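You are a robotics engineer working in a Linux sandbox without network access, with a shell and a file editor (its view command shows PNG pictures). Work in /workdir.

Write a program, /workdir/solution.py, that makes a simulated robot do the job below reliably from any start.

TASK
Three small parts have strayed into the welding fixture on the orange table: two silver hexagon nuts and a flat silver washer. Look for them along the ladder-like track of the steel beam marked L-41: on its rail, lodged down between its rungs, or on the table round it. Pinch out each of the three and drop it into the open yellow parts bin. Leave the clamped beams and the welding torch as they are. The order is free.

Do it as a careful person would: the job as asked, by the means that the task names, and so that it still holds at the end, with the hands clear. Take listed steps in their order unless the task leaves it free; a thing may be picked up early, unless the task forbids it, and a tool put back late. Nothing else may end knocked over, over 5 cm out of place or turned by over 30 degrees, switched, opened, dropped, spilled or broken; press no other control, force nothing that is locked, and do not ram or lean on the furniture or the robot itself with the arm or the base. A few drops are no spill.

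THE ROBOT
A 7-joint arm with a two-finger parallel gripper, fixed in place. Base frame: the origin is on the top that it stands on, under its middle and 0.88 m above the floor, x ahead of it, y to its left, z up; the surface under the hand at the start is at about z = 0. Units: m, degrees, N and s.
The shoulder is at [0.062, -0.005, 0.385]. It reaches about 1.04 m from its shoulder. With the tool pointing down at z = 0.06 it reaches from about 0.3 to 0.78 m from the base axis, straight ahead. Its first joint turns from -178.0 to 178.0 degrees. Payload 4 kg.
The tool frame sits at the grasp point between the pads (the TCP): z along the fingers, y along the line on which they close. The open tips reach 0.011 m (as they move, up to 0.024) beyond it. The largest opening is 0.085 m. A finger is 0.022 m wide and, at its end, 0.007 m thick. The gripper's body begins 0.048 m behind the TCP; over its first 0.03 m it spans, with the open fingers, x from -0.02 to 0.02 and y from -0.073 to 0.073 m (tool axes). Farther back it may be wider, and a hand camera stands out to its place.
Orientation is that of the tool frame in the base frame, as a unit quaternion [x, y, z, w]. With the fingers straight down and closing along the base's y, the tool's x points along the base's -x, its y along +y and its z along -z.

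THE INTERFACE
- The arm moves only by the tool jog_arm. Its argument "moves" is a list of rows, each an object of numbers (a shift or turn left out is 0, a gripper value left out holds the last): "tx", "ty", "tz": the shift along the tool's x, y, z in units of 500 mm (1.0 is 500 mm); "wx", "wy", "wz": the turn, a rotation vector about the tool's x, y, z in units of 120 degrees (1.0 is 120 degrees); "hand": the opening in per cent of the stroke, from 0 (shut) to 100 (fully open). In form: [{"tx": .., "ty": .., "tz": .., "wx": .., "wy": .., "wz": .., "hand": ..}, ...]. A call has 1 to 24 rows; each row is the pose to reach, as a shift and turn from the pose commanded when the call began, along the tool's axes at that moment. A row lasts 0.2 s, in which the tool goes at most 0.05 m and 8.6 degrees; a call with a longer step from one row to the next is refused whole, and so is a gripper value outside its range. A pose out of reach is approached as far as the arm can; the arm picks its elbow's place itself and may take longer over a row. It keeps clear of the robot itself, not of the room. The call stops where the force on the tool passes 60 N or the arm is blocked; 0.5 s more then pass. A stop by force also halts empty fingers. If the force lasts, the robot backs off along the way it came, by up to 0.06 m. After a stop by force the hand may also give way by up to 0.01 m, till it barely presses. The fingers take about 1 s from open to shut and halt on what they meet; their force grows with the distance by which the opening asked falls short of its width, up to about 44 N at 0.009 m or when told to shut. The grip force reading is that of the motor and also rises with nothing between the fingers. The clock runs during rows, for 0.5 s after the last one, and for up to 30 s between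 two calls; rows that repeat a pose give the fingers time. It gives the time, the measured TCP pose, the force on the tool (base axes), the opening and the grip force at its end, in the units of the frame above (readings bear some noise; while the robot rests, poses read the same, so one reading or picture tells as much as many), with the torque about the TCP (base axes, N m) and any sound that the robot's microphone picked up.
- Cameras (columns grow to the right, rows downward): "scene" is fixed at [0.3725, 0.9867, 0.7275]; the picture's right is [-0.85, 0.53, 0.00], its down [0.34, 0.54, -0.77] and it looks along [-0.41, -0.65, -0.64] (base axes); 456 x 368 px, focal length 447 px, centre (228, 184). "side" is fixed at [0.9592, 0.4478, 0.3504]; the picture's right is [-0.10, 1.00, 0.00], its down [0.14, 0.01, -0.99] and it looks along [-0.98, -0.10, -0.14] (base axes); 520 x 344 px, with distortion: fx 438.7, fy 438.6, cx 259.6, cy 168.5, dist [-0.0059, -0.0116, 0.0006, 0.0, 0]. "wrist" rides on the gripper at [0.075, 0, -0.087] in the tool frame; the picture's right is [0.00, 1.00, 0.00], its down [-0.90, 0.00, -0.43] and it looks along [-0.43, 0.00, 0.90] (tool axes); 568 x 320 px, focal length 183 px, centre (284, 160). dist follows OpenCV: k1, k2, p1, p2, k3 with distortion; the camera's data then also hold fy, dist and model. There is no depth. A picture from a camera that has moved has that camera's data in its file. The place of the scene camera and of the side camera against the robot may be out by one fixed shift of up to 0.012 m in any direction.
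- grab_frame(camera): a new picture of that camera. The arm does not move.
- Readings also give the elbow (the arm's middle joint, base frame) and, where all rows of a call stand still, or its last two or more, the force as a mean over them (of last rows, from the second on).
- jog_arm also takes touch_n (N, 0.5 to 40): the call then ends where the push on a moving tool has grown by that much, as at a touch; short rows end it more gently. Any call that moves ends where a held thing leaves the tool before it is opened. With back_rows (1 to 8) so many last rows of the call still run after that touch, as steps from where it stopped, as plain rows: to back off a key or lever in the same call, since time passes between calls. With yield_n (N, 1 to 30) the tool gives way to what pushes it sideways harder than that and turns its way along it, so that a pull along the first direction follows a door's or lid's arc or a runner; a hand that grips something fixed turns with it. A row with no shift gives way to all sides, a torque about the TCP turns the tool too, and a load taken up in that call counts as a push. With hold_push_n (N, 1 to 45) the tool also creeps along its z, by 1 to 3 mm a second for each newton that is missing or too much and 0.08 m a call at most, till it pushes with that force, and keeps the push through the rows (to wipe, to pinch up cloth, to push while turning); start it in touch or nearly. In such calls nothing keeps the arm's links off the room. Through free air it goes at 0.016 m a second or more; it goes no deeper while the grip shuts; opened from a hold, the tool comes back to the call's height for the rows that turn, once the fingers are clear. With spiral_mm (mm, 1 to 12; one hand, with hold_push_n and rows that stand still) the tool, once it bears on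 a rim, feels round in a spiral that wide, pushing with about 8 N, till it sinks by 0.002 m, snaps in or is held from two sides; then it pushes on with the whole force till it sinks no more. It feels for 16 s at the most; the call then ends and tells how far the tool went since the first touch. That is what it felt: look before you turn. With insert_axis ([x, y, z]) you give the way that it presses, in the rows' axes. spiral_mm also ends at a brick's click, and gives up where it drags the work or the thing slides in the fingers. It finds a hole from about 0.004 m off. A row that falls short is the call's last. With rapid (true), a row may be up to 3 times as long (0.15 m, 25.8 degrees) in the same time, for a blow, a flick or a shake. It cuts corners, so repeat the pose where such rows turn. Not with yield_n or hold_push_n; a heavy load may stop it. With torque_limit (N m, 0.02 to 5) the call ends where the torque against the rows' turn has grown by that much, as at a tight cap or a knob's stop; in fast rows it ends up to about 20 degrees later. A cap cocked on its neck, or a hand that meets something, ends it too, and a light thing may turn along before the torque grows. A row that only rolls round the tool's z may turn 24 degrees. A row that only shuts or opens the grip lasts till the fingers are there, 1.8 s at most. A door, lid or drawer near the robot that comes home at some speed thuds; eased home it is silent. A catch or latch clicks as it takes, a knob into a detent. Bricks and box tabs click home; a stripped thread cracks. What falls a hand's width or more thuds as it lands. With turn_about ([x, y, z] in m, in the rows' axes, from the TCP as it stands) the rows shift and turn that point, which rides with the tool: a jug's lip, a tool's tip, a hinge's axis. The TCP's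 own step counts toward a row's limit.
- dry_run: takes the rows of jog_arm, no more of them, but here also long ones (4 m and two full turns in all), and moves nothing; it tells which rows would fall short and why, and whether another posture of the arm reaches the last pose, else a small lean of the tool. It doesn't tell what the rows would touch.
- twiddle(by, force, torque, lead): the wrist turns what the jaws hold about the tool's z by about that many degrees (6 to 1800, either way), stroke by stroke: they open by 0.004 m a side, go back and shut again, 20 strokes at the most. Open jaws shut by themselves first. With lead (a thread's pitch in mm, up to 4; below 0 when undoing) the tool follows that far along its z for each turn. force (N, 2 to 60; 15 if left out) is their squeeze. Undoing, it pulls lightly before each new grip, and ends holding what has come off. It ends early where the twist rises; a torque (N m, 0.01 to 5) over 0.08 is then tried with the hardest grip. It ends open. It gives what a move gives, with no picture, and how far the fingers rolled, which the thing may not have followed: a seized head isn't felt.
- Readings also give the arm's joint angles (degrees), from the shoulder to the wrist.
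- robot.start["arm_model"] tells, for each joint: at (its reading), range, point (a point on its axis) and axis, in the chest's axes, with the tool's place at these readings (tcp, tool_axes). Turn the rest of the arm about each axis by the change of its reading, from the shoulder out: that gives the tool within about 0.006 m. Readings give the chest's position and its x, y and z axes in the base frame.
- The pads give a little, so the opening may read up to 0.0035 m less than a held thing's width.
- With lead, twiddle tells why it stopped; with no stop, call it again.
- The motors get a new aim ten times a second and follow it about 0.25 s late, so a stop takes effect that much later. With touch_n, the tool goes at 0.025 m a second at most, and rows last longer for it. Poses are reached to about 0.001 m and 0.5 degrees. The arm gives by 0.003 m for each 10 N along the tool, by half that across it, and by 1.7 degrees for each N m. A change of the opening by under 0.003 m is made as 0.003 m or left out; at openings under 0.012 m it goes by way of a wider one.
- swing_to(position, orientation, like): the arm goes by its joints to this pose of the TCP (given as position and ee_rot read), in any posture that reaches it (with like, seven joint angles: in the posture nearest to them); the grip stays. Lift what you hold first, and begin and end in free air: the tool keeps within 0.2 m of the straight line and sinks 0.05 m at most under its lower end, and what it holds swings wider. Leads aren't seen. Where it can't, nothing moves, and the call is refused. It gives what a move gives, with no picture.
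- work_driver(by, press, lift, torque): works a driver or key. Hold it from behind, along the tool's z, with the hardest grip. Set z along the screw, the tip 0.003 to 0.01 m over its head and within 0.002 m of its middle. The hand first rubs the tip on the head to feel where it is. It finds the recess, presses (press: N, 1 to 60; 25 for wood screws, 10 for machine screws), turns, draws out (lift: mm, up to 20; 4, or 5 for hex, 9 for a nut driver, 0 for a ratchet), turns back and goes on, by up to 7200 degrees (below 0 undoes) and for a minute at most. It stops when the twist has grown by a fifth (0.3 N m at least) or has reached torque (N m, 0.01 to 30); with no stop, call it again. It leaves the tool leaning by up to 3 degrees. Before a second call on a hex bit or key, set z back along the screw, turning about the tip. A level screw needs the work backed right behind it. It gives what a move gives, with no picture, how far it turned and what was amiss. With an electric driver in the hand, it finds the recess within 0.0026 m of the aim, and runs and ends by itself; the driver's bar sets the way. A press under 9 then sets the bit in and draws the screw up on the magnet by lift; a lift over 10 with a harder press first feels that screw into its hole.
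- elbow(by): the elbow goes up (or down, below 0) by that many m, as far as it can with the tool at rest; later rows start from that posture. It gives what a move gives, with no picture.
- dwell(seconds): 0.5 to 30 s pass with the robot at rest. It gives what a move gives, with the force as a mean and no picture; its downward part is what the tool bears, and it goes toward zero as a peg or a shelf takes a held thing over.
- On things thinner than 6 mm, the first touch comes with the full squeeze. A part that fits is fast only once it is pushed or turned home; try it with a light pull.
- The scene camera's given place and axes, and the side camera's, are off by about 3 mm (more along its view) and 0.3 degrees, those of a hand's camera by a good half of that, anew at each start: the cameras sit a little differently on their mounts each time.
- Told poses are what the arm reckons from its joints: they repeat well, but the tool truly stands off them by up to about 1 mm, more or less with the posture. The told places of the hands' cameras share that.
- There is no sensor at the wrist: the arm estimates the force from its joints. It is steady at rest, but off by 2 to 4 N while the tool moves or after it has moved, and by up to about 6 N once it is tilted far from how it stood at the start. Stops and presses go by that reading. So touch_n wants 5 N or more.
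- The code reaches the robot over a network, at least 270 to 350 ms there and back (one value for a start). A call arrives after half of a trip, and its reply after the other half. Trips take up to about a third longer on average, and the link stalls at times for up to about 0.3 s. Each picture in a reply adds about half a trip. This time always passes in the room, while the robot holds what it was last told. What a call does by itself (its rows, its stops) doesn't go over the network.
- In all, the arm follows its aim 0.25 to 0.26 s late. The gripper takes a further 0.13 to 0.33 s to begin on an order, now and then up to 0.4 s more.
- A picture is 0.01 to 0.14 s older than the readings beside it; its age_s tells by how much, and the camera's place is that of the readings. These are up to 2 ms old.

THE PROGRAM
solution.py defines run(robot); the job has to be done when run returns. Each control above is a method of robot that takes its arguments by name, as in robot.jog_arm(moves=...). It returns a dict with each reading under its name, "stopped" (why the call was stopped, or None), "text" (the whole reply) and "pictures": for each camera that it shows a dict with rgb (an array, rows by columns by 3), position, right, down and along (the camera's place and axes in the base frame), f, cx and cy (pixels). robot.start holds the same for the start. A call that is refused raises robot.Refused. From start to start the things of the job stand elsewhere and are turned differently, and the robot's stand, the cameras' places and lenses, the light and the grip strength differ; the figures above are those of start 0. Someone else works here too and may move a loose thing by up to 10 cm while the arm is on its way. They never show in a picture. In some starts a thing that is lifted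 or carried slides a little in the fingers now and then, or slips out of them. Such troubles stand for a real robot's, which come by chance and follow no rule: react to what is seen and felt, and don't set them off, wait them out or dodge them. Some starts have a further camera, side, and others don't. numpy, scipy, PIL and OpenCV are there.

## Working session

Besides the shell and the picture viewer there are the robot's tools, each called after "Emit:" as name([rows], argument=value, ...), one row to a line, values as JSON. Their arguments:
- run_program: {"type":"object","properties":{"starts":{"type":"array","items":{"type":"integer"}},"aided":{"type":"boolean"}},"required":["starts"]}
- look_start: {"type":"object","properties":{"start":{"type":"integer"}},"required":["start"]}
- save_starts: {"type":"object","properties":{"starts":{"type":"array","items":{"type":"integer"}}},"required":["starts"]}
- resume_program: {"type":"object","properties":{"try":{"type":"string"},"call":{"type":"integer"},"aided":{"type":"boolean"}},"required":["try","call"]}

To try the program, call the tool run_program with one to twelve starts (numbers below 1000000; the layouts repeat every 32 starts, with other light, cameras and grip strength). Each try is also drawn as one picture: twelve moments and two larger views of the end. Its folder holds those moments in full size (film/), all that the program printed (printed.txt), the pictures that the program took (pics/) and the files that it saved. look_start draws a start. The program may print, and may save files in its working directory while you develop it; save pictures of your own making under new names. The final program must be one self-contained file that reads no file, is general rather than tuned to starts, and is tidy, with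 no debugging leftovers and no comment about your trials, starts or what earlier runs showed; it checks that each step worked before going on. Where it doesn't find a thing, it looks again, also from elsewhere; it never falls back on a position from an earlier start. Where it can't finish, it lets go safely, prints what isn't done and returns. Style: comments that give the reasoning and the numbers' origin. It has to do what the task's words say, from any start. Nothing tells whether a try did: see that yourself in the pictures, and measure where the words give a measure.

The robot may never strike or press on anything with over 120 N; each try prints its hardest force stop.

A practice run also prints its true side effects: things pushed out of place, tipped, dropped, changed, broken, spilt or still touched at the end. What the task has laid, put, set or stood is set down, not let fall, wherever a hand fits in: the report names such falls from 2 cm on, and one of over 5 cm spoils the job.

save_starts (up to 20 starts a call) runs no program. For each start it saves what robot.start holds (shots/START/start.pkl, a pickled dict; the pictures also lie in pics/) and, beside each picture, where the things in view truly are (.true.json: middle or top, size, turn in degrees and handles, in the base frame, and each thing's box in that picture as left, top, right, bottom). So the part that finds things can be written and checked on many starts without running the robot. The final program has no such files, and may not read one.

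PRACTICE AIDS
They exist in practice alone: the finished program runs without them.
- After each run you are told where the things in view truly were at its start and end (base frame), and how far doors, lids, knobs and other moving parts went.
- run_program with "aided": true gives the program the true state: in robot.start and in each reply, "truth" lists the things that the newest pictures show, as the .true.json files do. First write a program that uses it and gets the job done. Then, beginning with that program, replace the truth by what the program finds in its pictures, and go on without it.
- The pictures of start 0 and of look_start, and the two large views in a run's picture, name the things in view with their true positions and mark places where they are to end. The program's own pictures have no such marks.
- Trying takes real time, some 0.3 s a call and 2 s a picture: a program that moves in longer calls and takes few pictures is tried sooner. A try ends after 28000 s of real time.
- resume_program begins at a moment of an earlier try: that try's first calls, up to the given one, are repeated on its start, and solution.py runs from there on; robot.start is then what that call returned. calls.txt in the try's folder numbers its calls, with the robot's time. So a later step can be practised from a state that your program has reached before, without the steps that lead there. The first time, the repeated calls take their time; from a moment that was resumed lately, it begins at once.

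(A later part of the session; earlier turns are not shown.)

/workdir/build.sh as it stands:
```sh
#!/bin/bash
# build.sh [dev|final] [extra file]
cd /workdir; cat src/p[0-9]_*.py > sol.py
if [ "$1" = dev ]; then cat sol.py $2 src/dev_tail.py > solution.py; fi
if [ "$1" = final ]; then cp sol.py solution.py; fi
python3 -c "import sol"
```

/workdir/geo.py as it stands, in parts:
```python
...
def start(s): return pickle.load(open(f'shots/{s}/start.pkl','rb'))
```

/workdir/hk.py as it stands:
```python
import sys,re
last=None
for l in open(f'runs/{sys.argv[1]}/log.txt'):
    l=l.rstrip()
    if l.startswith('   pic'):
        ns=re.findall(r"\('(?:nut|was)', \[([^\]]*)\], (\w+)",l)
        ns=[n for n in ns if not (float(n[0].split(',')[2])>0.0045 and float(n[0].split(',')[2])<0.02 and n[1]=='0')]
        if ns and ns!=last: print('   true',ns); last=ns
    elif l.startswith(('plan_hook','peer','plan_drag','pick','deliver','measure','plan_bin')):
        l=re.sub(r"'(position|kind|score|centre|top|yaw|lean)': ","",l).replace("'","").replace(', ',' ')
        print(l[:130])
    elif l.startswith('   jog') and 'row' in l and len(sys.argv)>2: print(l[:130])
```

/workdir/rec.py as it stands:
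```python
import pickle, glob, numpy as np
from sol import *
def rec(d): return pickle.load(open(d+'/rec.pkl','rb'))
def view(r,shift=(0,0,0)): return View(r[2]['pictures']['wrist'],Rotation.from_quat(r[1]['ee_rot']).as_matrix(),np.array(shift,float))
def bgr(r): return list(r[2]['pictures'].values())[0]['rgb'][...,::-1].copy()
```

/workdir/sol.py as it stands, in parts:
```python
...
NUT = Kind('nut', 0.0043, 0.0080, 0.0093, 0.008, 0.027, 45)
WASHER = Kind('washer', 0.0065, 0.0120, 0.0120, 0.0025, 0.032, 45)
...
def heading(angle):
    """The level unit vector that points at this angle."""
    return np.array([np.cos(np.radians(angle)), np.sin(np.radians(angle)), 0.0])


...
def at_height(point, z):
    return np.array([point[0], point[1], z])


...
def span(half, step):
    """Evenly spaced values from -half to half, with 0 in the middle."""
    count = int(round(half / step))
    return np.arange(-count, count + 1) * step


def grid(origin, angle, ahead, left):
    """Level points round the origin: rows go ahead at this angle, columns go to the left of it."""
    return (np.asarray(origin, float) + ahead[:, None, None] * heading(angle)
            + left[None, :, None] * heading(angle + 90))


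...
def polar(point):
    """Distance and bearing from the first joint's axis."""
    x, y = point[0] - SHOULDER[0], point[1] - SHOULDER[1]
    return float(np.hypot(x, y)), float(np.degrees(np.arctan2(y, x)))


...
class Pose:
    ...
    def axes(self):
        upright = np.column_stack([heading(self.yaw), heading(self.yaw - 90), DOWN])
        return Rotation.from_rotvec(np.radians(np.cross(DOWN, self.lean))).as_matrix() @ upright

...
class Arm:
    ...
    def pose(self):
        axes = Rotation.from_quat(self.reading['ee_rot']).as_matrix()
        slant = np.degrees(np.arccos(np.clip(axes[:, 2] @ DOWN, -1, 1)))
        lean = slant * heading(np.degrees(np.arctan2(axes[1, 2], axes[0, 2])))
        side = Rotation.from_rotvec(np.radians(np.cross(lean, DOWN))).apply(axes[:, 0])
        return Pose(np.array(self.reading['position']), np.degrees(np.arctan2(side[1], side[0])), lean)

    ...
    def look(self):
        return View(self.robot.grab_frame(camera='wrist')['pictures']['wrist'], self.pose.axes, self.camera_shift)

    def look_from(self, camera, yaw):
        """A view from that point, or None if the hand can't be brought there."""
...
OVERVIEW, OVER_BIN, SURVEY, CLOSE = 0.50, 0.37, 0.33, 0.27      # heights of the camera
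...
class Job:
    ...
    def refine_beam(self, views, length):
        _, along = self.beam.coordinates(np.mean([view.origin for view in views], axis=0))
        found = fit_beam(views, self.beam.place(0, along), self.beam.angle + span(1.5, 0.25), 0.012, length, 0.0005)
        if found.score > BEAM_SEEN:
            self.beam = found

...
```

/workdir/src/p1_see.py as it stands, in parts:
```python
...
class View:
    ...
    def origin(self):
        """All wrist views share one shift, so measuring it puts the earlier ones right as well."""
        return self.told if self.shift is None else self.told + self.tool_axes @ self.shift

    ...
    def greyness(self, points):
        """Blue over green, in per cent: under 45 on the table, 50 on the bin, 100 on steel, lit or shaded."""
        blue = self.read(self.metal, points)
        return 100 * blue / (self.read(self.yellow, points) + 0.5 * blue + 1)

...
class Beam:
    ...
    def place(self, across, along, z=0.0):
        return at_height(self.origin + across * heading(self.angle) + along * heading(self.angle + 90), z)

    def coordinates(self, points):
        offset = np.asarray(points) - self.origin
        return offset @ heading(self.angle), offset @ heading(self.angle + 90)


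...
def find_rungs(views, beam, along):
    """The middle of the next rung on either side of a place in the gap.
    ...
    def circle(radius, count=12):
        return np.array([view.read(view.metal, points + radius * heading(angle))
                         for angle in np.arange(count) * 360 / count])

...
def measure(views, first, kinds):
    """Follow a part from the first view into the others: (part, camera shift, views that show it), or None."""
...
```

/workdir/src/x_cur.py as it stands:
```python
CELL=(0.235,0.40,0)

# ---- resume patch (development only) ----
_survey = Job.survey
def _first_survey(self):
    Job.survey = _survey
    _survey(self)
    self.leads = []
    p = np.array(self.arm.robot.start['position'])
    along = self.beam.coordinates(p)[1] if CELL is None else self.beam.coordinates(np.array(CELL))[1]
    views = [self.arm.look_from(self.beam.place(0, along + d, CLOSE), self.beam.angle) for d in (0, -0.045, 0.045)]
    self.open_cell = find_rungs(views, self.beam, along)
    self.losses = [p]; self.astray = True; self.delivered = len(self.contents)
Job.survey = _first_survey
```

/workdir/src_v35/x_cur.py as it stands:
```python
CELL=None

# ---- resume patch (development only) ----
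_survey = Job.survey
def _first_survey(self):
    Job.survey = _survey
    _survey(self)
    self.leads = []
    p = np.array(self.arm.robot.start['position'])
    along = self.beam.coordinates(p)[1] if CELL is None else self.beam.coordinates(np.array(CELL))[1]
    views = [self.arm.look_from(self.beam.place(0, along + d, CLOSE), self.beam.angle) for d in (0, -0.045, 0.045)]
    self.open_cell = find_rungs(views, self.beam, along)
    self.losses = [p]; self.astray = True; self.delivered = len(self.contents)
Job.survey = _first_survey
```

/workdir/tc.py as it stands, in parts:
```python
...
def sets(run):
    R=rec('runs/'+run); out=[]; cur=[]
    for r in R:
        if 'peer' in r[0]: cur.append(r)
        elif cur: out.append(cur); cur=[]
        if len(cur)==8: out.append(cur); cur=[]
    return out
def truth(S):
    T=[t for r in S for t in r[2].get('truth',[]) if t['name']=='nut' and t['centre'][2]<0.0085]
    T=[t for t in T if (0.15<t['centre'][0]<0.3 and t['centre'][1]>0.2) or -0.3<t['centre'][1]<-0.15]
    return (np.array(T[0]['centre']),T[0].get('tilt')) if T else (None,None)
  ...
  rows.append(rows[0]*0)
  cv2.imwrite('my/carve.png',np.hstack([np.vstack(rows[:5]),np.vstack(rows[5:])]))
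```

```bash
cd /workdir && grep -A8 "^plan_hook \[" runs/039_start83/log.txt | cut -c1-150 | head -9;  grep -A8 "^plan_hook \[" runs/038_start79/log.txt | cut -c1-150 | sed -n 11,29p; grep "fit_beam\|find_rungs" runs/039_start83/log.txt runs/038_start79/log.txt| cut -c1-130; cat > /tmp/t.py <<'EOF'
import sys; sys.path.insert(0,'/workdir')
from tc import *
tiles=[]
for run,k in [('039_start83',0),('039_start83',1),('039_start83',3),('038_start79',0),('038_start79',1),('038_start79',3)]:
    S=sets(run)[k]; t,_=truth(S); V=[view(r) for r in S]
    print(run,k,[np.round(v.origin[:2],2).tolist() for v in V])
    P=grid(np.array([0.242,t[1],0.007]),0,span(0.05,0.001),span(0.05,0.001))
    m=np.nan_to_num(np.fmin.reduce([v.greyness(P) for v in V]),nan=90).clip(0,100)
    im=cv2.resize(cv2.cvtColor((m*2.5).astype(np.uint8),cv2.COLOR_GRAY2BGR),None,fx=3,fy=3,interpolation=cv2.INTER_NEAREST)
    cv2.circle(im,(151,int(3*(50+1000*(t[0]-0.242)))),42,(0,255,0),1); tiles.append(im)
cv2.imwrite('my/carve.png',np.vstack([np.hstack(tiles[:3]),np.hstack(tiles[3:])]))
EOF
python3 /tmp/t.py
```

```text
plan_hook [{'position': [0.2292, 0.4892, 0.0451], 'yaw': 180.0, 'lean': [-10.0, 47.0, 0.0]}, [-0.0, -0.03, -0.0]] 0.2s
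   jog 49 1 {} 85.0 t 265.8 [0.359, 0.2925, 0.1823] F [-0.7, 1.8, -0.3] 0.0853 0.0 [40, 33, -5, 109, 4, 38, 42]  
   jog 50 18 {}  t 270.2 [0.2355, 0.4561, 0.175] F [1.2, 0.5, 1.1] 0.0853 0.0 [16, 53, -42, 130, 28, -20, 114]  
   jog 51 3 {'touch_n': 8}  t 274.7 [0.2362, 0.4572, 0.0833] F [0.9, 1.9, 1.3] 0.0853 0.1 [21, 66, -32, 127, 31, -31, 120]  
   jog 52 2 {'touch_n': 8}  t 277.3 [0.2292, 0.4891, 0.0547] F [-0.1, 1.5, 2.3] 0.0853 0.0 [27, 71, -32, 122, 28, -32, 120]  
   jog 53 5 {'touch_n': 20}  t 279.1 [0.2297, 0.4893, 0.0462] F [1.2, 0.3, 6.6] 0.0861 0.4 [27, 71, -31, 122, 28, -33, 120]  
   jog 54 8 {'touch_n': 20}  t 281.5 [0.2294, 0.4588, 0.0442] F [0.6, 2.5, 1.7] 0.0853 0.1 [24, 73, -30, 126, 31, -36, 123]  
   jog 55 6 {}  t 283.5 [0.2357, 0.4265, 0.0845] F [-0.2, 2.1, -0.2] 0.0853 0.1 [19, 66, -31, 131, 33, -34, 121]  
   jog 56 3 {}  t 285.0 [0.2367, 0.4263, 0.1741] F [1.4, 2.1, -1.6] 0.0853 0.1 [12, 52, -42, 133, 32, -22, 113]  
plan_hook [{'position': [0.2298, 0.4906, 0.0538], 'yaw': 180.0, 'lean': [-10.0, 47.0, 0.0]}, [-0.0, -0.03, -0.0]] 0.5s
   jog 94 1 {} 85.0 t 374.9 [0.3601, 0.3745, 0.1825] F [-2.1, 1.8, 0.6] 0.085 0.0 [39, 40, -19, 96, 17, 47, 24]  
   jog 95 18 {}  t 379.3 [0.2366, 0.4576, 0.1749] F [-0.7, -0.6, -0.6] 0.085 0.1 [24, 48, -31, 129, 47, -26, 92]  
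   jog 96 3 {'touch_n': 8}  t 383.4 [0.237, 0.4583, 0.0928] F [-2.5, 0.6, 0.3] 0.085 0.1 [30, 60, -21, 128, 42, -37, 102]  
   jog 97 2 {'touch_n': 8}  t 385.9 [0.2331, 0.4784, 0.0734] F [-0.4, -2.0, -1.4] 0.085 0.0 [33, 63, -21, 124, 40, -38, 102] ose now lies on the row's
   jog 98 7 {}  t 388.1 [0.2397, 0.4456, 0.0925] F [-1.3, -0.2, 1.0] 0.085 0.0 [28, 61, -20, 129, 44, -39, 103]  
   jog 99 3 {}  t 389.5 [0.2391, 0.446, 0.1752] F [-1.1, 0.3, 0.0] 0.085 0.0 [23, 48, -29, 131, 49, -29, 92]  
hook None 23.7s
   jog 100 24 {}  t 395.1 [0.1622, 0.4682, 0.1816] F [-2.5, -0.1, -0.6] 0.085 0.0 [84, 35, 13, 107, -20, 33, -26]  
--
plan_hook [{'position': [0.2333, 0.4913, 0.0547], 'yaw': 180.0, 'lean': [0.0, 47.0, 0.0]}, [-0.0, -0.03, -0.0]] 0.7s
   jog 119 1 {} 85.0 t 442.3 [0.3614, 0.3657, 0.1833] F [-0.8, -0.9, 0.3] 0.085 0.1 [50, 38, -1, 98, 1, 44, 38]  
   jog 120 18 {}  t 446.7 [0.2329, 0.4588, 0.1751] F [-1.0, 0.4, 0.2] 0.085 0.1 [36, 44, -23, 136, 24, -37, 109]  
   jog 121 3 {'touch_n': 8}  t 450.8 [0.2328, 0.4581, 0.0934] F [-2.6, 0.8, 0.8] 0.085 0.1 [40, 60, -17, 134, 23, -50, 115]  
   jog 122 2 {'touch_n': 8}  t 453.2 [0.2333, 0.4785, 0.0752] F [-3.7, -1.5, 0.2] 0.085 0.3 [42, 62, -17, 130, 22, -49, 115] ose now lies on the row's
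   jog 123 7 {}  t 455.3 [0.2336, 0.4457, 0.0946] F [-1.9, 1.8, -1.2] 0.085 0.0 [39, 60, -16, 136, 24, -52, 116]  
   jog 124 3 {}  t 456.8 [0.2333, 0.4457, 0.1754] F [-1.3, -1.4, -0.9] 0.085 0.0 [36, 44, -21, 138, 25, -39, 108]  
hook None 20.3s
   jog 125 24 {}  t 462.5 [0.1625, 0.4692, 0.1822] F [-2.2, 1.4, -1.2] 0.085 0.1 [98, 37, 32, 107, -36, 37, -13]  
runs/039_start83/log.txt:fit_beam {'origin': [0.2397, 0.552, 0.0], 'angle': 0.0, 'score': 0.6171} 0.6s
runs/039_start83/log.txt:fit_beam {'origin': [0.2392, 0.4456, 0.0], 'angle': 0.0, 'score': 0.6888} 0.1s
runs/039_start83/log.txt:find_rungs [[0.2392, 0.302, 0.0], [0.2392, 0.473, 0.0]] 0.0s
runs/038_start79/log.txt:fit_beam {'origin': [0.2406, 0.6382, 0.0], 'angle': 0.0, 'score': 0.6771} 0.6s
runs/038_start79/log.txt:fit_beam {'origin': [0.2406, 0.446, 0.0], 'angle': 0.0, 'score': 0.6712} 0.1s
runs/038_start79/log.txt:find_rungs [[0.2406, 0.301, 0.0], [0.2406, 0.471, 0.0]] 0.0s
039_start83 0 [[0.24, 0.18], [0.24, 0.25], [0.1, 0.37], [0.04, 0.43], [0.24, 0.55], [0.24, 0.62], [0.36, 0.43], [0.36, 0.37]]
039_start83 1 [[0.24, 0.24], [0.24, 0.31], [0.1, 0.43], [0.04, 0.49], [0.24, 0.62], [0.24, 0.68], [0.36, 0.49], [0.36, 0.43]]Traceback (most recent call last):
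  File "/tmp/t.py", line 7, in <module>
    P=grid(np.array([0.242,t[1],0.007]),0,span(0.05,0.001),span(0.05,0.001))
                           ~^^^
TypeError: 'NoneType' object is not subscriptable
```

```bash
cd /workdir && cat > src/x_res.py <<'EOF'

# ---- resume patch (development only) ----
_survey = Job.survey
def _first_survey(self):
    Job.survey = _survey
    for c in self.contents:
        above = at_height(c, CLOSE + 0.02)
        views = [self.arm.look_from(above + w * 0.03 * heading(self.beam.angle + 90), self.beam.angle) for w in (0, -1, 1)]
        views.append(self.arm.look_from(above, polar(above)[1] - np.copysign(95, self.arm.pose.roll)))
        m = measure([v for v in views if v], c, (NUT, WASHER))
        if m and len(m[2]) == 4:
            self.arm.camera_shift += [*m[1], m[0].floor - 0.004]; self.calibrated = True
            print('shift', self.arm.camera_shift.round(4)); break
    places = [self.beam.place(0, self.beam.coordinates(np.array(CELL))[1] + a, SURVEY) for a in (-0.12, 0, 0.12)]
    self.ladder_views = [v for v in (self.arm.look_from(p, self.beam.angle) for p in places) if v]
    self.refine_beam(self.ladder_views, 0.7)
    p = np.array(self.arm.robot.start['position'])
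    along = self.beam.coordinates(np.array(CELL))[1]
    views = [self.arm.look_from(self.beam.place(0, along + d, CLOSE), self.beam.angle) for d in (0, -0.045, 0.045)]
    self.refine_beam(views, 0.3)
    self.open_cell = find_rungs(views, self.beam, self.beam.coordinates(np.array(CELL))[1])
    self.losses = [p]; self.astray = True; self.delivered = len(self.contents)
Job.survey = _first_survey
GOES, SURVEYS = MAXGOES, 2
_move = Arm.move
def _m(self, goal, step=0.04, via=None, **o):
    r = _move(self, goal, step, via, **o)
    if step in (0.002, 0.004) and self.opening > 0.08: self.look()
    return r
Arm.move = _m
EOF
sed -i 's/^        if ns and ns!=last/        ns=[n for n in ns if n[1]=="90" or float(n[0].split(",")[2])<0.0045 or float(n[0].split(",")[2])>0.02]\n        if ns and ns!=last/' hk.py
sed -i "s/'measure','plan_bin'/'measure'/" hk.py
(echo "CELL=(0.235,0.40,0); MAXGOES=6"; cat src/x_res.py) > src/x_cur.py; ./build.sh dev src/x_cur.py
```

```text
(no output)
```

Emit:
resume_program(try="035_start83", call=92, aided=true)

```text
start 83: the program ran to its end; ended at 513 s after 150 calls; force stops 0; side effects: none; picture: runs/040_start83/film.png
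truly, at the start (base frame, m): nut middle [0.235, 0.4, 0.004], turned -90.0 degrees; parts bin middle [0.004, 0.55, 0.063], turned -66.0 degrees; nut middle [0.202, 0.565, 0.074], turned -90.0 degrees; washer middle [0.192, 0.265, 0.071], turned -90.0 degrees; steel beam workpiece middle [0.222, 0.415, 0.045], turned -90.0 degrees
truly, at the end (base frame, m): nut middle [0.219, 0.403, 0.004], turned -176.0 degrees; parts bin middle [0.004, 0.55, 0.063], turned -66.0 degrees; nut middle [-0.035, 0.533, 0.008], turned 24.0 degrees; washer middle [0.005, 0.549, 0.005], turned 24.0 degrees; steel beam workpiece middle [0.222, 0.415, 0.045], turned -90.0 degrees; side pusher pad middle [0.307, 0.165, 0.05], slid to 0.001 (shut -0.022, open 0.003); side pusher pad middle [0.307, 0.625, 0.05], slid to 0.001 (shut -0.022, open 0.003); steel beam workpiece middle [0.572, 0.415, 0.045], turned -90.0 degrees; welding torch middle [0.369, -0.013, 0.016], turned -50.0 degrees
truly, parts that move: side pusher pad slides from -22 (shut) to 3 (open) mm: 1 at the start, 1 to 1 on the way, 1 at the end; side pusher valve lever turns from -50 (shut) to 50 (open) degrees: 50 at the start, 50 to 50 on the way, 50 at the end; welding torch trigger slides from 0 (shut) to 4 (open) mm: -0 at the start, -0 to -0 on the way, -0 at the end; clamp piston rod slides from -4 (shut) to 50 (open) mm: -0.1 at the start, -0.1 to -0.1 on the way, -0.1 at the end; toggle clamp arm turns from -3 (shut) to 78 (open) degrees: -0.1 at the start, -0.1 to -0.1 on the way, -0.1 at the end
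shift [ 0.0019  0.001  -0.0016]
Reaching under a rung for the nut.
Reaching under a rung for the nut.
Drawing the nut into the open.
Drawing the nut into the open.
Drawing the nut into the open.
Not done: only 2 of the three parts are known to be in the bin.
```

```bash
cd /workdir && python3 hk.py 040_start83 | head -40; grep "fit_beam\|find_rungs" runs/040_start83/log.txt | cut -c1-100;  grep -A9 "^plan_hook \[" runs/040_start83/log.txt | cut -c1-150 | sed -n 5,9p; python3 - <<'EOF'
from rec import *
import cv2
R=rec('runs/040_start83'); idx=[i for i,r in enumerate(R) if 'hook' in r[0]][:4]
T=[]
for i in idx:
    v=view(R[i]); t=np.array([0.216,0.462,0.008]); l=(t-v.origin)@v.axes.T; p=(v.centre+v.focal*l[:2]/l[2]).astype(int)
    im=cv2.copyMakeBorder(bgr(R[i]),90,90,90,90,cv2.BORDER_CONSTANT); c=im[p[1]+40:p[1]+140,p[0]+15:p[0]+165]
    c=cv2.resize(np.clip(c*1.8,0,255).astype(np.uint8),None,fx=3,fy=3,interpolation=cv2.INTER_CUBIC); cv2.circle(c,(225,150),4,(0,255,0),1); T.append(c)
T+= [T[0]*0]*3
cv2.imwrite('my/hookview.png',np.vstack([np.hstack(T[:2]),np.hstack(T[2:4])]))
EOF
```

```text
   true [('0.216, 0.462, 0.004', '180')]
measure [{nut [-0.0356 0.5344 0.0104] 113.1047} [0.0019 0.001] [. . . .]] 0.1s
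measure None 0.0s
peer [{nut [0.2189 0.4629 0.008] 70} []] 17.1s
plan_drag None 16.2s
plan_hook [{[0.2294 0.4889 0.046] 180.0 [-5.0 47.0 0.0]} [-0.0 -0.03 -0.0]] 0.1s
   true [('0.216, 0.463, 0.004', '180')]
   true [('0.213, 0.441, 0.008', '90')]
measure [{nut [0.2154 0.4418 0.0171] 122.1436} [0.0 0.0] [. . .]] 0.1s
plan_drag None 18.3s
plan_hook [{[0.225 0.4851 0.0368] 180.0 [-5.0 19.0 0.0]} [-0.0 -0.03 -0.0]] 0.2s
   true [('0.214, 0.431, 0.004', '0')]
measure [{nut [0.2162 0.4318 0.0066] 73.0065} [0.0 -0.0] [. . .]] 0.1s
plan_drag [{[0.2283 0.4292 0.0351] 0.0 [-15.0 21.0 -0.0]} [0.0091 -0.0338 0.0]] 4.5s
peer [{nut [0.2179 0.4321 0.008] 116} []] 17.0s
plan_drag [{[0.228 0.4295 0.0346] 180.0 [-10.0 21.0 0.0]} [0.0129 -0.0483 0.0]] 3.3s
measure None 0.0s
peer [{nut [0.2175 0.4319 0.008] 112} []] 17.3s
plan_drag [{[0.2276 0.4293 0.0346] 0.0 [-10.0 21.0 -0.0]} [0.0129 -0.0483 0.0]] 3.8s
fit_beam {'origin': [0.2397, 0.552, 0.0], 'angle': 0.0, 'score': 0.6307} 0.5s
fit_beam {'origin': [0.2407, 0.3996, 0.0], 'angle': 0.0, 'score': 0.7606} 0.1s
fit_beam {'origin': [0.2407, 0.3998, 0.0], 'angle': 0.0, 'score': 0.8677} 0.0s
find_rungs [[0.2407, 0.301, 0.0], [0.2407, 0.472, 0.0]] 0.0s
fit_beam {'origin': [0.2412, 0.4487, 0.0], 'angle': 0.0, 'score': 0.2652} 0.0s
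find_rungs [[0.2407, 0.3028, 0.0], [0.2407, 0.4728, 0.0]] 0.0s
fit_beam {'origin': [0.2407, 0.4348, 0.0], 'angle': 0.0, 'score': 0.2837} 0.0s
find_rungs [[0.2407, 0.3018, 0.0], [0.2407, 0.4718, 0.0]] 0.0s
   jog 56 2 {'touch_n': 8}  t 280.9 [0.2295, 0.4893, 0.055] F [-0.3, 1.2, 2.1] 0.0853 0.1 [36, 67, -22, 125, 26, -42, 116]  
   jog 57 5 {'touch_n': 20}  t 282.7 [0.2296, 0.4886, 0.0473] F [0.0, 2.2, 3.2] 0.0856 0.1 [36, 68, -22, 125, 26, -44, 116]  
   pic 58 #25 [('nut', [0.216, 0.463, 0.004], 180), ('par', [0.004, 0.55, 0.063], 0), ('nut', [-0.035, 0.533, 0.008], 0), ('was', [0.005, 0.549, 0.005
   jog 59 8 {'touch_n': 20}  t 285.7 [0.2301, 0.459, 0.0443] F [-0.3, 0.3, 0.9] 0.0853 0.1 [34, 69, -21, 129, 28, -47, 118]  
   pic 60 #26 [('nut', [0.213, 0.441, 0.008], 90), ('par', [0.004, 0.55, 0.063], 0), ('nut', [-0.035, 0.533, 0.008], 0), ('was', [0.005, 0.549, 0.005]
```

```bash
cd /workdir && (echo "CELL=(0.235,0.40,0); MAXGOES=14"; cat src/x_res.py) > src/x_cur.py; ./build.sh dev src/x_cur.py
```

```text
(no output)
```

Emit:
resume_program(try="035_start79", call=85, aided=true)

```text
start 79: the program ran to its end; ended at 1118 s after 402 calls; force stops 0; side effects: none; picture: runs/041_start79/film.png
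truly, at the start (base frame, m): nut middle [0.235, 0.4, 0.004], turned -90.0 degrees; parts bin middle [0.031, 0.637, 0.063], turned 173.0 degrees; nut middle [0.202, 0.565, 0.074], turned -90.0 degrees; washer middle [0.192, 0.265, 0.071], turned -90.0 degrees; steel beam workpiece middle [0.221, 0.415, 0.045], turned -90.0 degrees; side pusher pad middle [0.307, 0.165, 0.05], slid to 0.001 (shut -0.022, open 0.003); side pusher pad middle [0.307, 0.625, 0.05], slid to 0.001 (shut -0.022, open 0.003); steel beam workpiece middle [0.571, 0.415, 0.045], turned -90.0 degrees
truly, at the end (base frame, m): parts bin middle [0.031, 0.637, 0.063], turned 173.0 degrees; nut middle [-0.013, 0.686, 0.008], turned -115.0 degrees; washer middle [0.031, 0.637, 0.005], turned -97.0 degrees; steel beam workpiece middle [0.221, 0.415, 0.045], turned -90.0 degrees; side pusher pad middle [0.307, 0.625, 0.05], slid to 0.001 (shut -0.022, open 0.003); side pusher pad middle [0.307, 0.165, 0.05], slid to 0.001 (shut -0.022, open 0.003); steel beam workpiece middle [0.571, 0.415, 0.045], turned -90.0 degrees
truly, parts that move: side pusher pad slides from -22 (shut) to 3 (open) mm: 1 at the start, 1 to 1 on the way, 1 at the end; toggle clamp arm turns from -3 (shut) to 78 (open) degrees: -0.1 at the start, -0.1 to -0.1 on the way, -0.1 at the end; clamp piston rod slides from -4 (shut) to 50 (open) mm: -0.1 at the start, -0.1 to -0.1 on the way, -0.1 at the end; toggle clamp arm turns from -3 (shut) to 78 (open) degrees: -0.1 at the start, -0.1 to -0.1 on the way, -0.1 at the end; toggle clamp arm turns from -3 (shut) to 78 (open) degrees: -0.1 at the start, -0.1 to -0.1 on the way, -0.1 at the end
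shift [-0.0002 -0.0005 -0.0014]
Reaching under a rung for the nut.
Reaching under a rung for the nut.
Reaching under a rung for the nut.
Reaching under a rung for the nut.
Reaching under a rung for the nut.
Reaching under a rung for the nut.
Reaching under a rung for the nut.
Reaching under a rung for the nut.
Drawing the nut into the open.
Drawing the nut into the open.
Reaching under a rung for the nut.
Drawing the nut into the open.
Drawing the nut into the open.
Not done: only 2 of the three parts are known to be in the bin.
```

```bash
cd /workdir && python3 hk.py 041_start79 | head -40; grep "fit_beam\|find_rungs" runs/041_start79/log.txt | cut -c1-100 | head -4;  grep -A9 "^plan_hook \[" runs/041_start79/log.txt | grep "jog.*touch_n" | cut -c1-150 | head -12
```

```text
measure [{nut [-0.0132 0.6861 0.0106] 112.0076} [-0.0002 -0.0005] [. . . .]] 0.1s
   true [('0.22, 0.479, 0.008', '90')]
peer [{nut [0.2196 0.4804 0.016] 37} []] 14.4s
plan_drag None 15.4s
plan_hook [{[0.2278 0.4632 0.0382] 180.0 [-10.0 -33.0 -0.0]} [-0.0 -0.012 -0.0]] 0.9s
   true [('0.22, 0.473, 0.008', '90')]
peer [{nut [0.2207 0.4733 0.016] 30} []] 16.9s
plan_drag None 15.1s
plan_hook [{[0.2297 0.4934 0.0538] 180.0 [-10.0 47.0 0.0]} [-0.0 -0.03 -0.0]] 0.5s
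peer [{nut [0.2208 0.4743 0.016] 14} []] 17.8s
plan_drag None 14.6s
plan_hook [{[0.2311 0.4618 0.0425] 180.0 [-5.0 -40.0 -0.0]} [-0.0 -0.012 -0.0]] 0.9s
   true [('0.22, 0.466, 0.008', '90')]
peer [{nut [0.2214 0.4657 0.016] 62} []] 16.8s
plan_drag None 14.1s
plan_hook [{[0.2304 0.4918 0.0538] 180.0 [-10.0 47.0 0.0]} [-0.0 -0.03 -0.0]] 0.1s
peer [{nut [0.2213 0.4662 0.016] 63} []] 15.0s
plan_drag None 14.9s
plan_hook [{[0.2303 0.4892 0.0538] 180.0 [-10.0 47.0 0.0]} [-0.0 -0.03 -0.0]] 0.2s
   true [('0.22, 0.461, 0.008', '90')]
peer [{nut [0.2208 0.4611 0.016] 89} []] 17.2s
plan_drag None 15.4s
plan_hook [{[0.2271 0.4921 0.0509] 180.0 [-5.0 40.0 0.0]} [-0.0 -0.03 -0.0]] 0.1s
peer [{nut [0.2206 0.4611 0.016] 82} []] 14.8s
plan_drag None 15.0s
plan_hook [{[0.2296 0.4871 0.0538] 180.0 [-10.0 47.0 0.0]} [-0.0 -0.03 -0.0]] 0.1s
   true [('0.219, 0.454, 0.008', '90')]
measure None 0.0s
peer [{nut [0.2196 0.4548 0.016] 81} []] 15.4s
plan_drag None 15.8s
plan_hook [{[0.2259 0.4858 0.0509] 180.0 [-5.0 40.0 0.0]} [-0.0 -0.03 -0.0]] 0.1s
   true [('0.221, 0.448, 0.008', '90')]
measure [{nut [0.2214 0.4472 0.0216] 184.8481} [0.0 0.0] [. .]] 0.0s
peer [{nut [0.22 0.4485 0.016] 92} []] 15.5s
plan_drag [{[0.227 0.4347 0.0413] 0.0 [-10.0 35.0 -0.0]} [0.0091 -0.0338 0.0]] 13.2s
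measure [{nut [0.221 0.4477 0.0211] 172.1916} [0.0 -0.0] [. .]] 0.0s
peer [{nut [0.2201 0.4483 0.016] 100} []] 17.7s
plan_drag [{[0.2271 0.4345 0.0413] 180.0 [-10.0 35.0 0.0]} [0.0091 -0.0338 0.0]] 13.8s
   true [('0.221, 0.449, 0.008', '90')]
measure [{nut [0.2207 0.4487 0.0238] 163.3796} [0.0 -0.0] [. .]] 0.0s
fit_beam {'origin': [0.2406, 0.6382, 0.0], 'angle': 0.0, 'score': 0.672} 0.6s
fit_beam {'origin': [0.2406, 0.4016, 0.0], 'angle': 0.0, 'score': 0.7357} 0.1s
fit_beam {'origin': [0.2401, 0.4012, 0.0], 'angle': 0.0, 'score': 0.8558} 0.0s
find_rungs [[0.2401, 0.301, 0.0], [0.2401, 0.472, 0.0]] 0.0s
   jog 50 3 {'touch_n': 8}  t 268.9 [0.2355, 0.4885, 0.0834] F [-1.8, 1.4, 0.3] 0.085 0.1 [64, 80, -28, 38, 25, 100, 99]  
   jog 51 2 {'touch_n': 8}  t 271.5 [0.2277, 0.4626, 0.0474] F [-0.9, 1.8, 1.4] 0.085 0.0 [62, 80, -27, 47, 25, 92, 97]  
   jog 52 5 {'touch_n': 20}  t 273.3 [0.2277, 0.4633, 0.0382] F [0.1, 1.3, 1.2] 0.085 0.0 [62, 81, -27, 47, 25, 92, 97]  
   jog 54 4 {'touch_n': 20}  t 275.6 [0.2279, 0.452, 0.038] F [-0.7, 1.1, -0.1] 0.085 0.0 [61, 79, -27, 51, 25, 90, 96]  
   jog 79 3 {'touch_n': 8}  t 341.8 [0.2363, 0.4608, 0.0929] F [-3.0, 0.9, 0.2] 0.085 0.0 [25, 63, -29, 127, 36, -33, 112]  
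   jog 80 2 {'touch_n': 8}  t 343.9 [0.2332, 0.4778, 0.0778] F [-2.0, -2.2, 0.6] 0.085 0.0 [28, 65, -28, 124, 35, -33, 111] ose now lies on the row's 
   jog 104 3 {'touch_n': 8}  t 410.6 [0.2349, 0.4907, 0.0852] F [-1.0, 1.5, 1.6] 0.085 0.1 [73, 85, -5, 23, 10, 112, 105]  
   jog 105 2 {'touch_n': 8}  t 413.1 [0.2313, 0.4615, 0.0515] F [-2.5, 0.7, 0.4] 0.085 0.0 [72, 82, -5, 38, 11, 100, 103]  
   jog 106 5 {'touch_n': 20}  t 415.0 [0.2308, 0.4622, 0.0422] F [-1.4, 2.4, 1.1] 0.085 0.0 [72, 83, -5, 37, 11, 100, 104]  
   jog 108 4 {'touch_n': 20}  t 417.1 [0.2314, 0.4491, 0.0429] F [-1.6, 2.6, 0.9] 0.085 0.1 [71, 81, -5, 43, 11, 97, 103]  
   jog 133 3 {'touch_n': 8}  t 480.5 [0.2373, 0.4587, 0.0923] F [-2.3, 0.5, 2.7] 0.085 0.1 [22, 65, -33, 127, 31, -31, 119]  
   jog 134 2 {'touch_n': 8}  t 482.9 [0.2332, 0.4788, 0.0726] F [-1.7, -1.8, -0.6] 0.085 0.7 [26, 67, -31, 124, 28, -32, 118] ose now lies on the row'
```

```bash
cd /workdir && python3 hk.py 041_start79 | tail -n +41; grep -A11 "^plan_drag \[" runs/041_start79/log.txt | grep "jog.*touch_n\|feel\|plan_drag" | cut -c1-160 | head -24;  grep -A11 "^plan_drag \[" runs/040_start83/log.txt | grep "jog.*touch_n\|feel\|plan_drag" | cut -c1-160 | head -24
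```

```text
peer [{nut [0.2195 0.4504 0.016] 75} []] 15.5s
plan_drag None 15.1s
plan_hook [{[0.2298 0.4815 0.0505] 180.0 [-5.0 40.0 0.0]} [-0.0 -0.03 -0.0]] 0.1s
   true [('0.22, 0.443, 0.008', '90')]
measure [{nut [0.2207 0.4434 0.0157] 191.4478} [0.0 0.0] [. .]] 0.1s
peer [{nut [0.2186 0.4438 0.016] 76} []] 16.7s
plan_drag [{[0.2298 0.4351 0.0417] -5.0 [-11.8925 36.1742 -0.0]} [0.01 -0.0173 0.0]] 4.7s
measure [{nut [0.2198 0.4432 0.0163] 201.6884} [-0.0 -0.0] [. .]] 0.0s
peer [{nut [0.2188 0.4432 0.016] 97} []] 16.0s
plan_drag [{[0.227 0.4347 0.0417] 175.0 [-11.8925 36.1742 0.0]} [0.0141 -0.0141 0.0]] 4.6s
plan_drag [{'position': [0.227, 0.4347, 0.0413], 'yaw': 0.0, 'lean': [-10.0, 35.0, -0.0]}, [0.0091, -0.0338, 0.0]] 13.2s
   jog 278 2 {'touch_n': 8}  t 841.6 [0.2279, 0.4347, 0.125] F [-2.6, -0.1, 0.5] 0.0 11.2 [13, 62, -55, 126, -49, -18, 11]  
   jog 279 2 {'touch_n': 8}  t 845.5 [0.2261, 0.4346, 0.0468] F [-0.7, -0.5, -1.4] 0.0 11.5 [12, 78, -54, 125, -38, -28, 10]  
   jog 280 13 {'touch_n': 5}  t 848.5 [0.2262, 0.4347, 0.0386] F [-1.2, -1.0, 0.9] 0.0 11.7 [12, 79, -54, 124, -37, -28, 11] ose now lies on the row's line, as 
feel_down -0.0027 4.8s
   jog 282 9 {'touch_n': 20}  t 852.1 [0.2353, 0.4023, 0.035] F [-2.2, 1.4, 3.3] 0.0 11.2 [8, 80, -52, 127, -34, -27, 12]  
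plan_drag [{'position': [0.2271, 0.4345, 0.0413], 'yaw': 180.0, 'lean': [-10.0, 35.0, 0.0]}, [0.0091, -0.0338, 0.0]] 13.8s
   jog 308 2 {'touch_n': 8}  t 910.4 [0.2264, 0.4335, 0.1242] F [-1.7, -0.1, 0.9] 0.0 11.7 [25, 52, -35, 127, 24, -12, 112]  
   jog 309 2 {'touch_n': 8}  t 914.2 [0.2276, 0.4357, 0.0479] F [-0.5, -1.0, -1.5] 0.0 11.7 [30, 63, -27, 125, 26, -22, 115]  
   jog 310 14 {'touch_n': 5}  t 917.8 [0.2273, 0.4337, 0.0379] F [-1.2, 0.1, 1.1] 0.0 11.6 [30, 64, -26, 124, 26, -23, 116] ose now lies on the row's line, as f
feel_down -0.0034 4.1s
   jog 312 9 {'touch_n': 20}  t 921.4 [0.2358, 0.4021, 0.0342] F [-2.1, 1.8, 0.8] 0.0 11.0 [26, 64, -24, 127, 29, -25, 117]  
plan_drag [{'position': [0.2298, 0.4351, 0.0417], 'yaw': -5.0, 'lean': [-11.8925, 36.1742, -0.0]}, [0.01, -0.0173, 0.0]] 4.7s
   jog 372 2 {'touch_n': 8}  t 1056.0 [0.2292, 0.4356, 0.1259] F [-1.6, -0.3, -0.2] 0.0 18.3 [9, 66, -59, 125, -57, -18, 17]  
   jog 373 2 {'touch_n': 8}  t 1059.9 [0.2299, 0.4358, 0.0469] F [-0.9, -0.9, 0.4] 0.0 17.7 [9, 82, -57, 123, -43, -27, 15]  
   jog 374 13 {'touch_n': 5}  t 1063.3 [0.2296, 0.4347, 0.0367] F [-0.9, -0.9, 2.5] 0.0 17.7 [8, 83, -56, 123, -42, -26, 15]  
feel_down None 4.1s
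plan_drag [{'position': [0.227, 0.4347, 0.0417], 'yaw': 175.0, 'lean': [-11.8925, 36.1742, 0.0]}, [0.0141, -0.0141, 0.0]] 4.6s
   jog 400 2 {'touch_n': 8}  t 1114.0 [0.2272, 0.4351, 0.1251] F [-0.8, 0.6, 0.6] 0.0 17.9 [21, 54, -38, 126, 25, -11, 109]  
   jog 401 2 {'touch_n': 8}  t 1116.6 [0.227, 0.4346, 0.0886] F [-0.8, -1.3, 1.5] 0.0 18.2 [23, 59, -35, 126, 23, -16, 113] ose now lies on the row's line, as f
feel_down 0.0469 1.8s
plan_drag [{'position': [0.2283, 0.4292, 0.0351], 'yaw': 0.0, 'lean': [-15.0, 21.0, -0.0]}, [0.0091, -0.0338, 0.0]] 4.5s
   jog 90 2 {'touch_n': 8}  t 382.5 [0.2291, 0.4294, 0.125] F [2.8, -0.2, 1.7] 0.0 22.2 [51, 43, -2, 115, -59, 27, 2]  
   jog 91 3 {'touch_n': 8}  t 386.7 [0.2289, 0.4297, 0.0419] F [2.4, -1.1, 1.7] 0.0 22.2 [41, 56, -15, 114, -72, 13, 22]  
   jog 92 14 {'touch_n': 5}  t 388.6 [0.2284, 0.4285, 0.0367] F [2.1, 0.2, -0.3] 0.0 22.3 [40, 57, -17, 114, -73, 12, 24] ose now lies on the row's line, as far
feel_down 0.0016 5.7s
   jog 94 10 {'touch_n': 20}  t 392.7 [0.2372, 0.3957, 0.0345] F [0.2, 1.3, 0.0] 0.0 22.4 [33, 58, -21, 118, -75, 8, 31]  
plan_drag [{'position': [0.228, 0.4295, 0.0346], 'yaw': 180.0, 'lean': [-10.0, 21.0, 0.0]}, [0.0129, -0.0483, 0.0]] 3.3s
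   jog 116 2 {'touch_n': 8}  t 438.2 [0.2275, 0.4295, 0.1242] F [-0.4, 1.6, 1.9] 0.0 22.3 [32, 47, -34, 117, 24, 10, 103]  
   jog 117 3 {'touch_n': 8}  t 442.4 [0.2279, 0.43, 0.0405] F [-0.2, 0.5, 1.0] 0.0 22.3 [38, 57, -24, 117, 27, -2, 103]  
   jog 118 13 {'touch_n': 5}  t 445.8 [0.2288, 0.4297, 0.0307] F [-0.2, 2.0, 4.9] 0.0 22.3 [39, 59, -23, 116, 28, -3, 103]  
feel_down None 4.1s
plan_drag [{'position': [0.2276, 0.4293, 0.0346], 'yaw': 0.0, 'lean': [-10.0, 21.0, -0.0]}, [0.0129, -0.0483, 0.0]] 3.8s
   jog 145 2 {'touch_n': 8}  t 498.2 [0.2282, 0.4286, 0.1251] F [-0.4, 0.8, 2.6] 0.0 21.4 [52, 41, -4, 118, -64, 20, 6]  
   jog 146 3 {'touch_n': 8}  t 502.4 [0.2276, 0.4296, 0.0408] F [-0.2, 2.3, 1.4] 0.0 22.2 [33, 60, -32, 116, -74, -6, 26]  
   jog 147 14 {'touch_n': 5}  t 506.1 [0.2275, 0.4299, 0.0307] F [1.1, 0.8, 2.4] 0.0 22.0 [31, 63, -35, 116, -70, -10, 24] ose now lies on the row's line, as fa
feel_down -0.0039 4.5s
   jog 149 13 {'touch_n': 20}  t 510.6 [0.2381, 0.3944, 0.0312] F [-1.1, 5.7, 4.5] 0.0 22.2 [25, 63, -37, 120, -64, -11, 24] ose now lies on the row's line, as 
```

```bash
cd /workdir && ls && wc -l src/*.py && cat build.sh && cat src/p0_head.py
```

```text
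build.sh
data.py
e1.py
e2.py
e3.py
e4.py
e5.py
e6.py
e7.py
e_beam.py
e_bin.py
e_ring.py
ed.py
geo.py
hk.py
lg.sh
lib0.py
lives.py
mkx.sh
mont.py
my
pics
rec.py
runs
shots
sm.py
sol.py
sol_old.py
solution.py
src
src_v26
src_v35
start0
summ.py
t1.py
t10.py
t11.py
t2.py
t3.py
t4.py
t5.py
t6.py
t7.py
t8.py
t9.py
tc.py
   40 src/dev_tail.py
   78 src/p0_head.py
  307 src/p1_see.py
  169 src/p2_arm.py
  247 src/p3_plan.py
  484 src/p4_job.py
   41 src/x_carry.py
   31 src/x_cur.py
   31 src/x_drop.py
   42 src/x_hold.py
    8 src/x_mast.py
   30 src/x_res.py
   31 src/x_settle.py
   21 src/x_wall.py
 1560 total
#!/bin/bash
# build.sh [dev|final] [extra file]
cd /workdir; cat src/p[0-9]_*.py > sol.py
if [ "$1" = dev ]; then cat sol.py $2 src/dev_tail.py > solution.py; fi
if [ "$1" = final ]; then cp sol.py solution.py; fi
python3 -c "import sol"
"""Pick two nuts and a washer out of the welding fixture and drop them into the yellow bin."""
from contextlib import suppress
from dataclasses import dataclass, field, replace
from itertools import product

import cv2
import numpy as np
from scipy import ndimage
from scipy.spatial.transform import Rotation

# ---------------------------------------------------------------------------------------------
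# The things. Lengths in m, angles in degrees, heights above the table (z = 0).
# ---------------------------------------------------------------------------------------------

# The beam's section, from the bin's side: a wide rail, the gap with the rungs, a thin strip.
# The rungs are square, so there are 40 mm of room under them; rail and strip leave 20 mm.
RAIL, GAP, STRIP, RUNG, BEAM_TOP = 0.050, 0.060, 0.010, 0.030, 0.070

# Behind the bin the table ends, this far from the middle of the gap.
TABLE_EDGE = 0.34

# The bin. One short wall, the front, is lower than the other three.
BIN_LENGTH, BIN_WIDTH, BIN_TOP, BIN_FRONT_TOP, BIN_FLOOR = 0.235, 0.150, 0.125, 0.068, 0.004


@dataclass(frozen=True)
class Kind:
    name: str
    hole: float       # radius of the hole
    inner: float      # the top face is whole out to this radius ...
    outer: float      # ... and nothing of the part lies beyond this one
    height: float
    opening: float    # of the jaws on the way down: about 4 mm of play a side
    contrast: float   # the least score, in grey levels, at which it counts as seen


# M10 nut: 16 mm across the flats, 18.5 mm across the corners. M12 washer: 24 x 13 x 2.5 mm.
# From above both score 60 to 200, and nothing else on the fixture over 25.
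NUT = Kind('nut', 0.0043, 0.0080, 0.0093, 0.008, 0.027, 45)
WASHER = Kind('washer', 0.0065, 0.0120, 0.0120, 0.0025, 0.032, 45)
# A nut on its side shows no hole, only one bright flat of 9 x 8 mm. Welds look like that up to 55.
TUMBLED = Kind('nut', 0.0, 0.0046, 0.0070, 0.016, 0.029, 65)
WANTED = (NUT, NUT, WASHER)


def heading(angle):
    """The level unit vector that points at this angle."""
    return np.array([np.cos(np.radians(angle)), np.sin(np.radians(angle)), 0.0])


def wrap(angle):
    return (angle + 180.0) % 360.0 - 180.0


def at_height(point, z):
    return np.array([point[0], point[1], z])


def level_distance(a, b):
    return float(np.hypot(a[0] - b[0], a[1] - b[1]))


def span(half, step):
    """Evenly spaced values from -half to half, with 0 in the middle."""
    count = int(round(half / step))
    return np.arange(-count, count + 1) * step


def grid(origin, angle, ahead, left):
    """Level points round the origin: rows go ahead at this angle, columns go to the left of it."""
    return (np.asarray(origin, float) + ahead[:, None, None] * heading(angle)
            + left[None, :, None] * heading(angle + 90))


def peak(scores):
    """The index of the highest score; unseen places (NaN) never win."""
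    return np.unravel_index(np.argmax(np.nan_to_num(scores, nan=-np.inf)), scores.shape)
```

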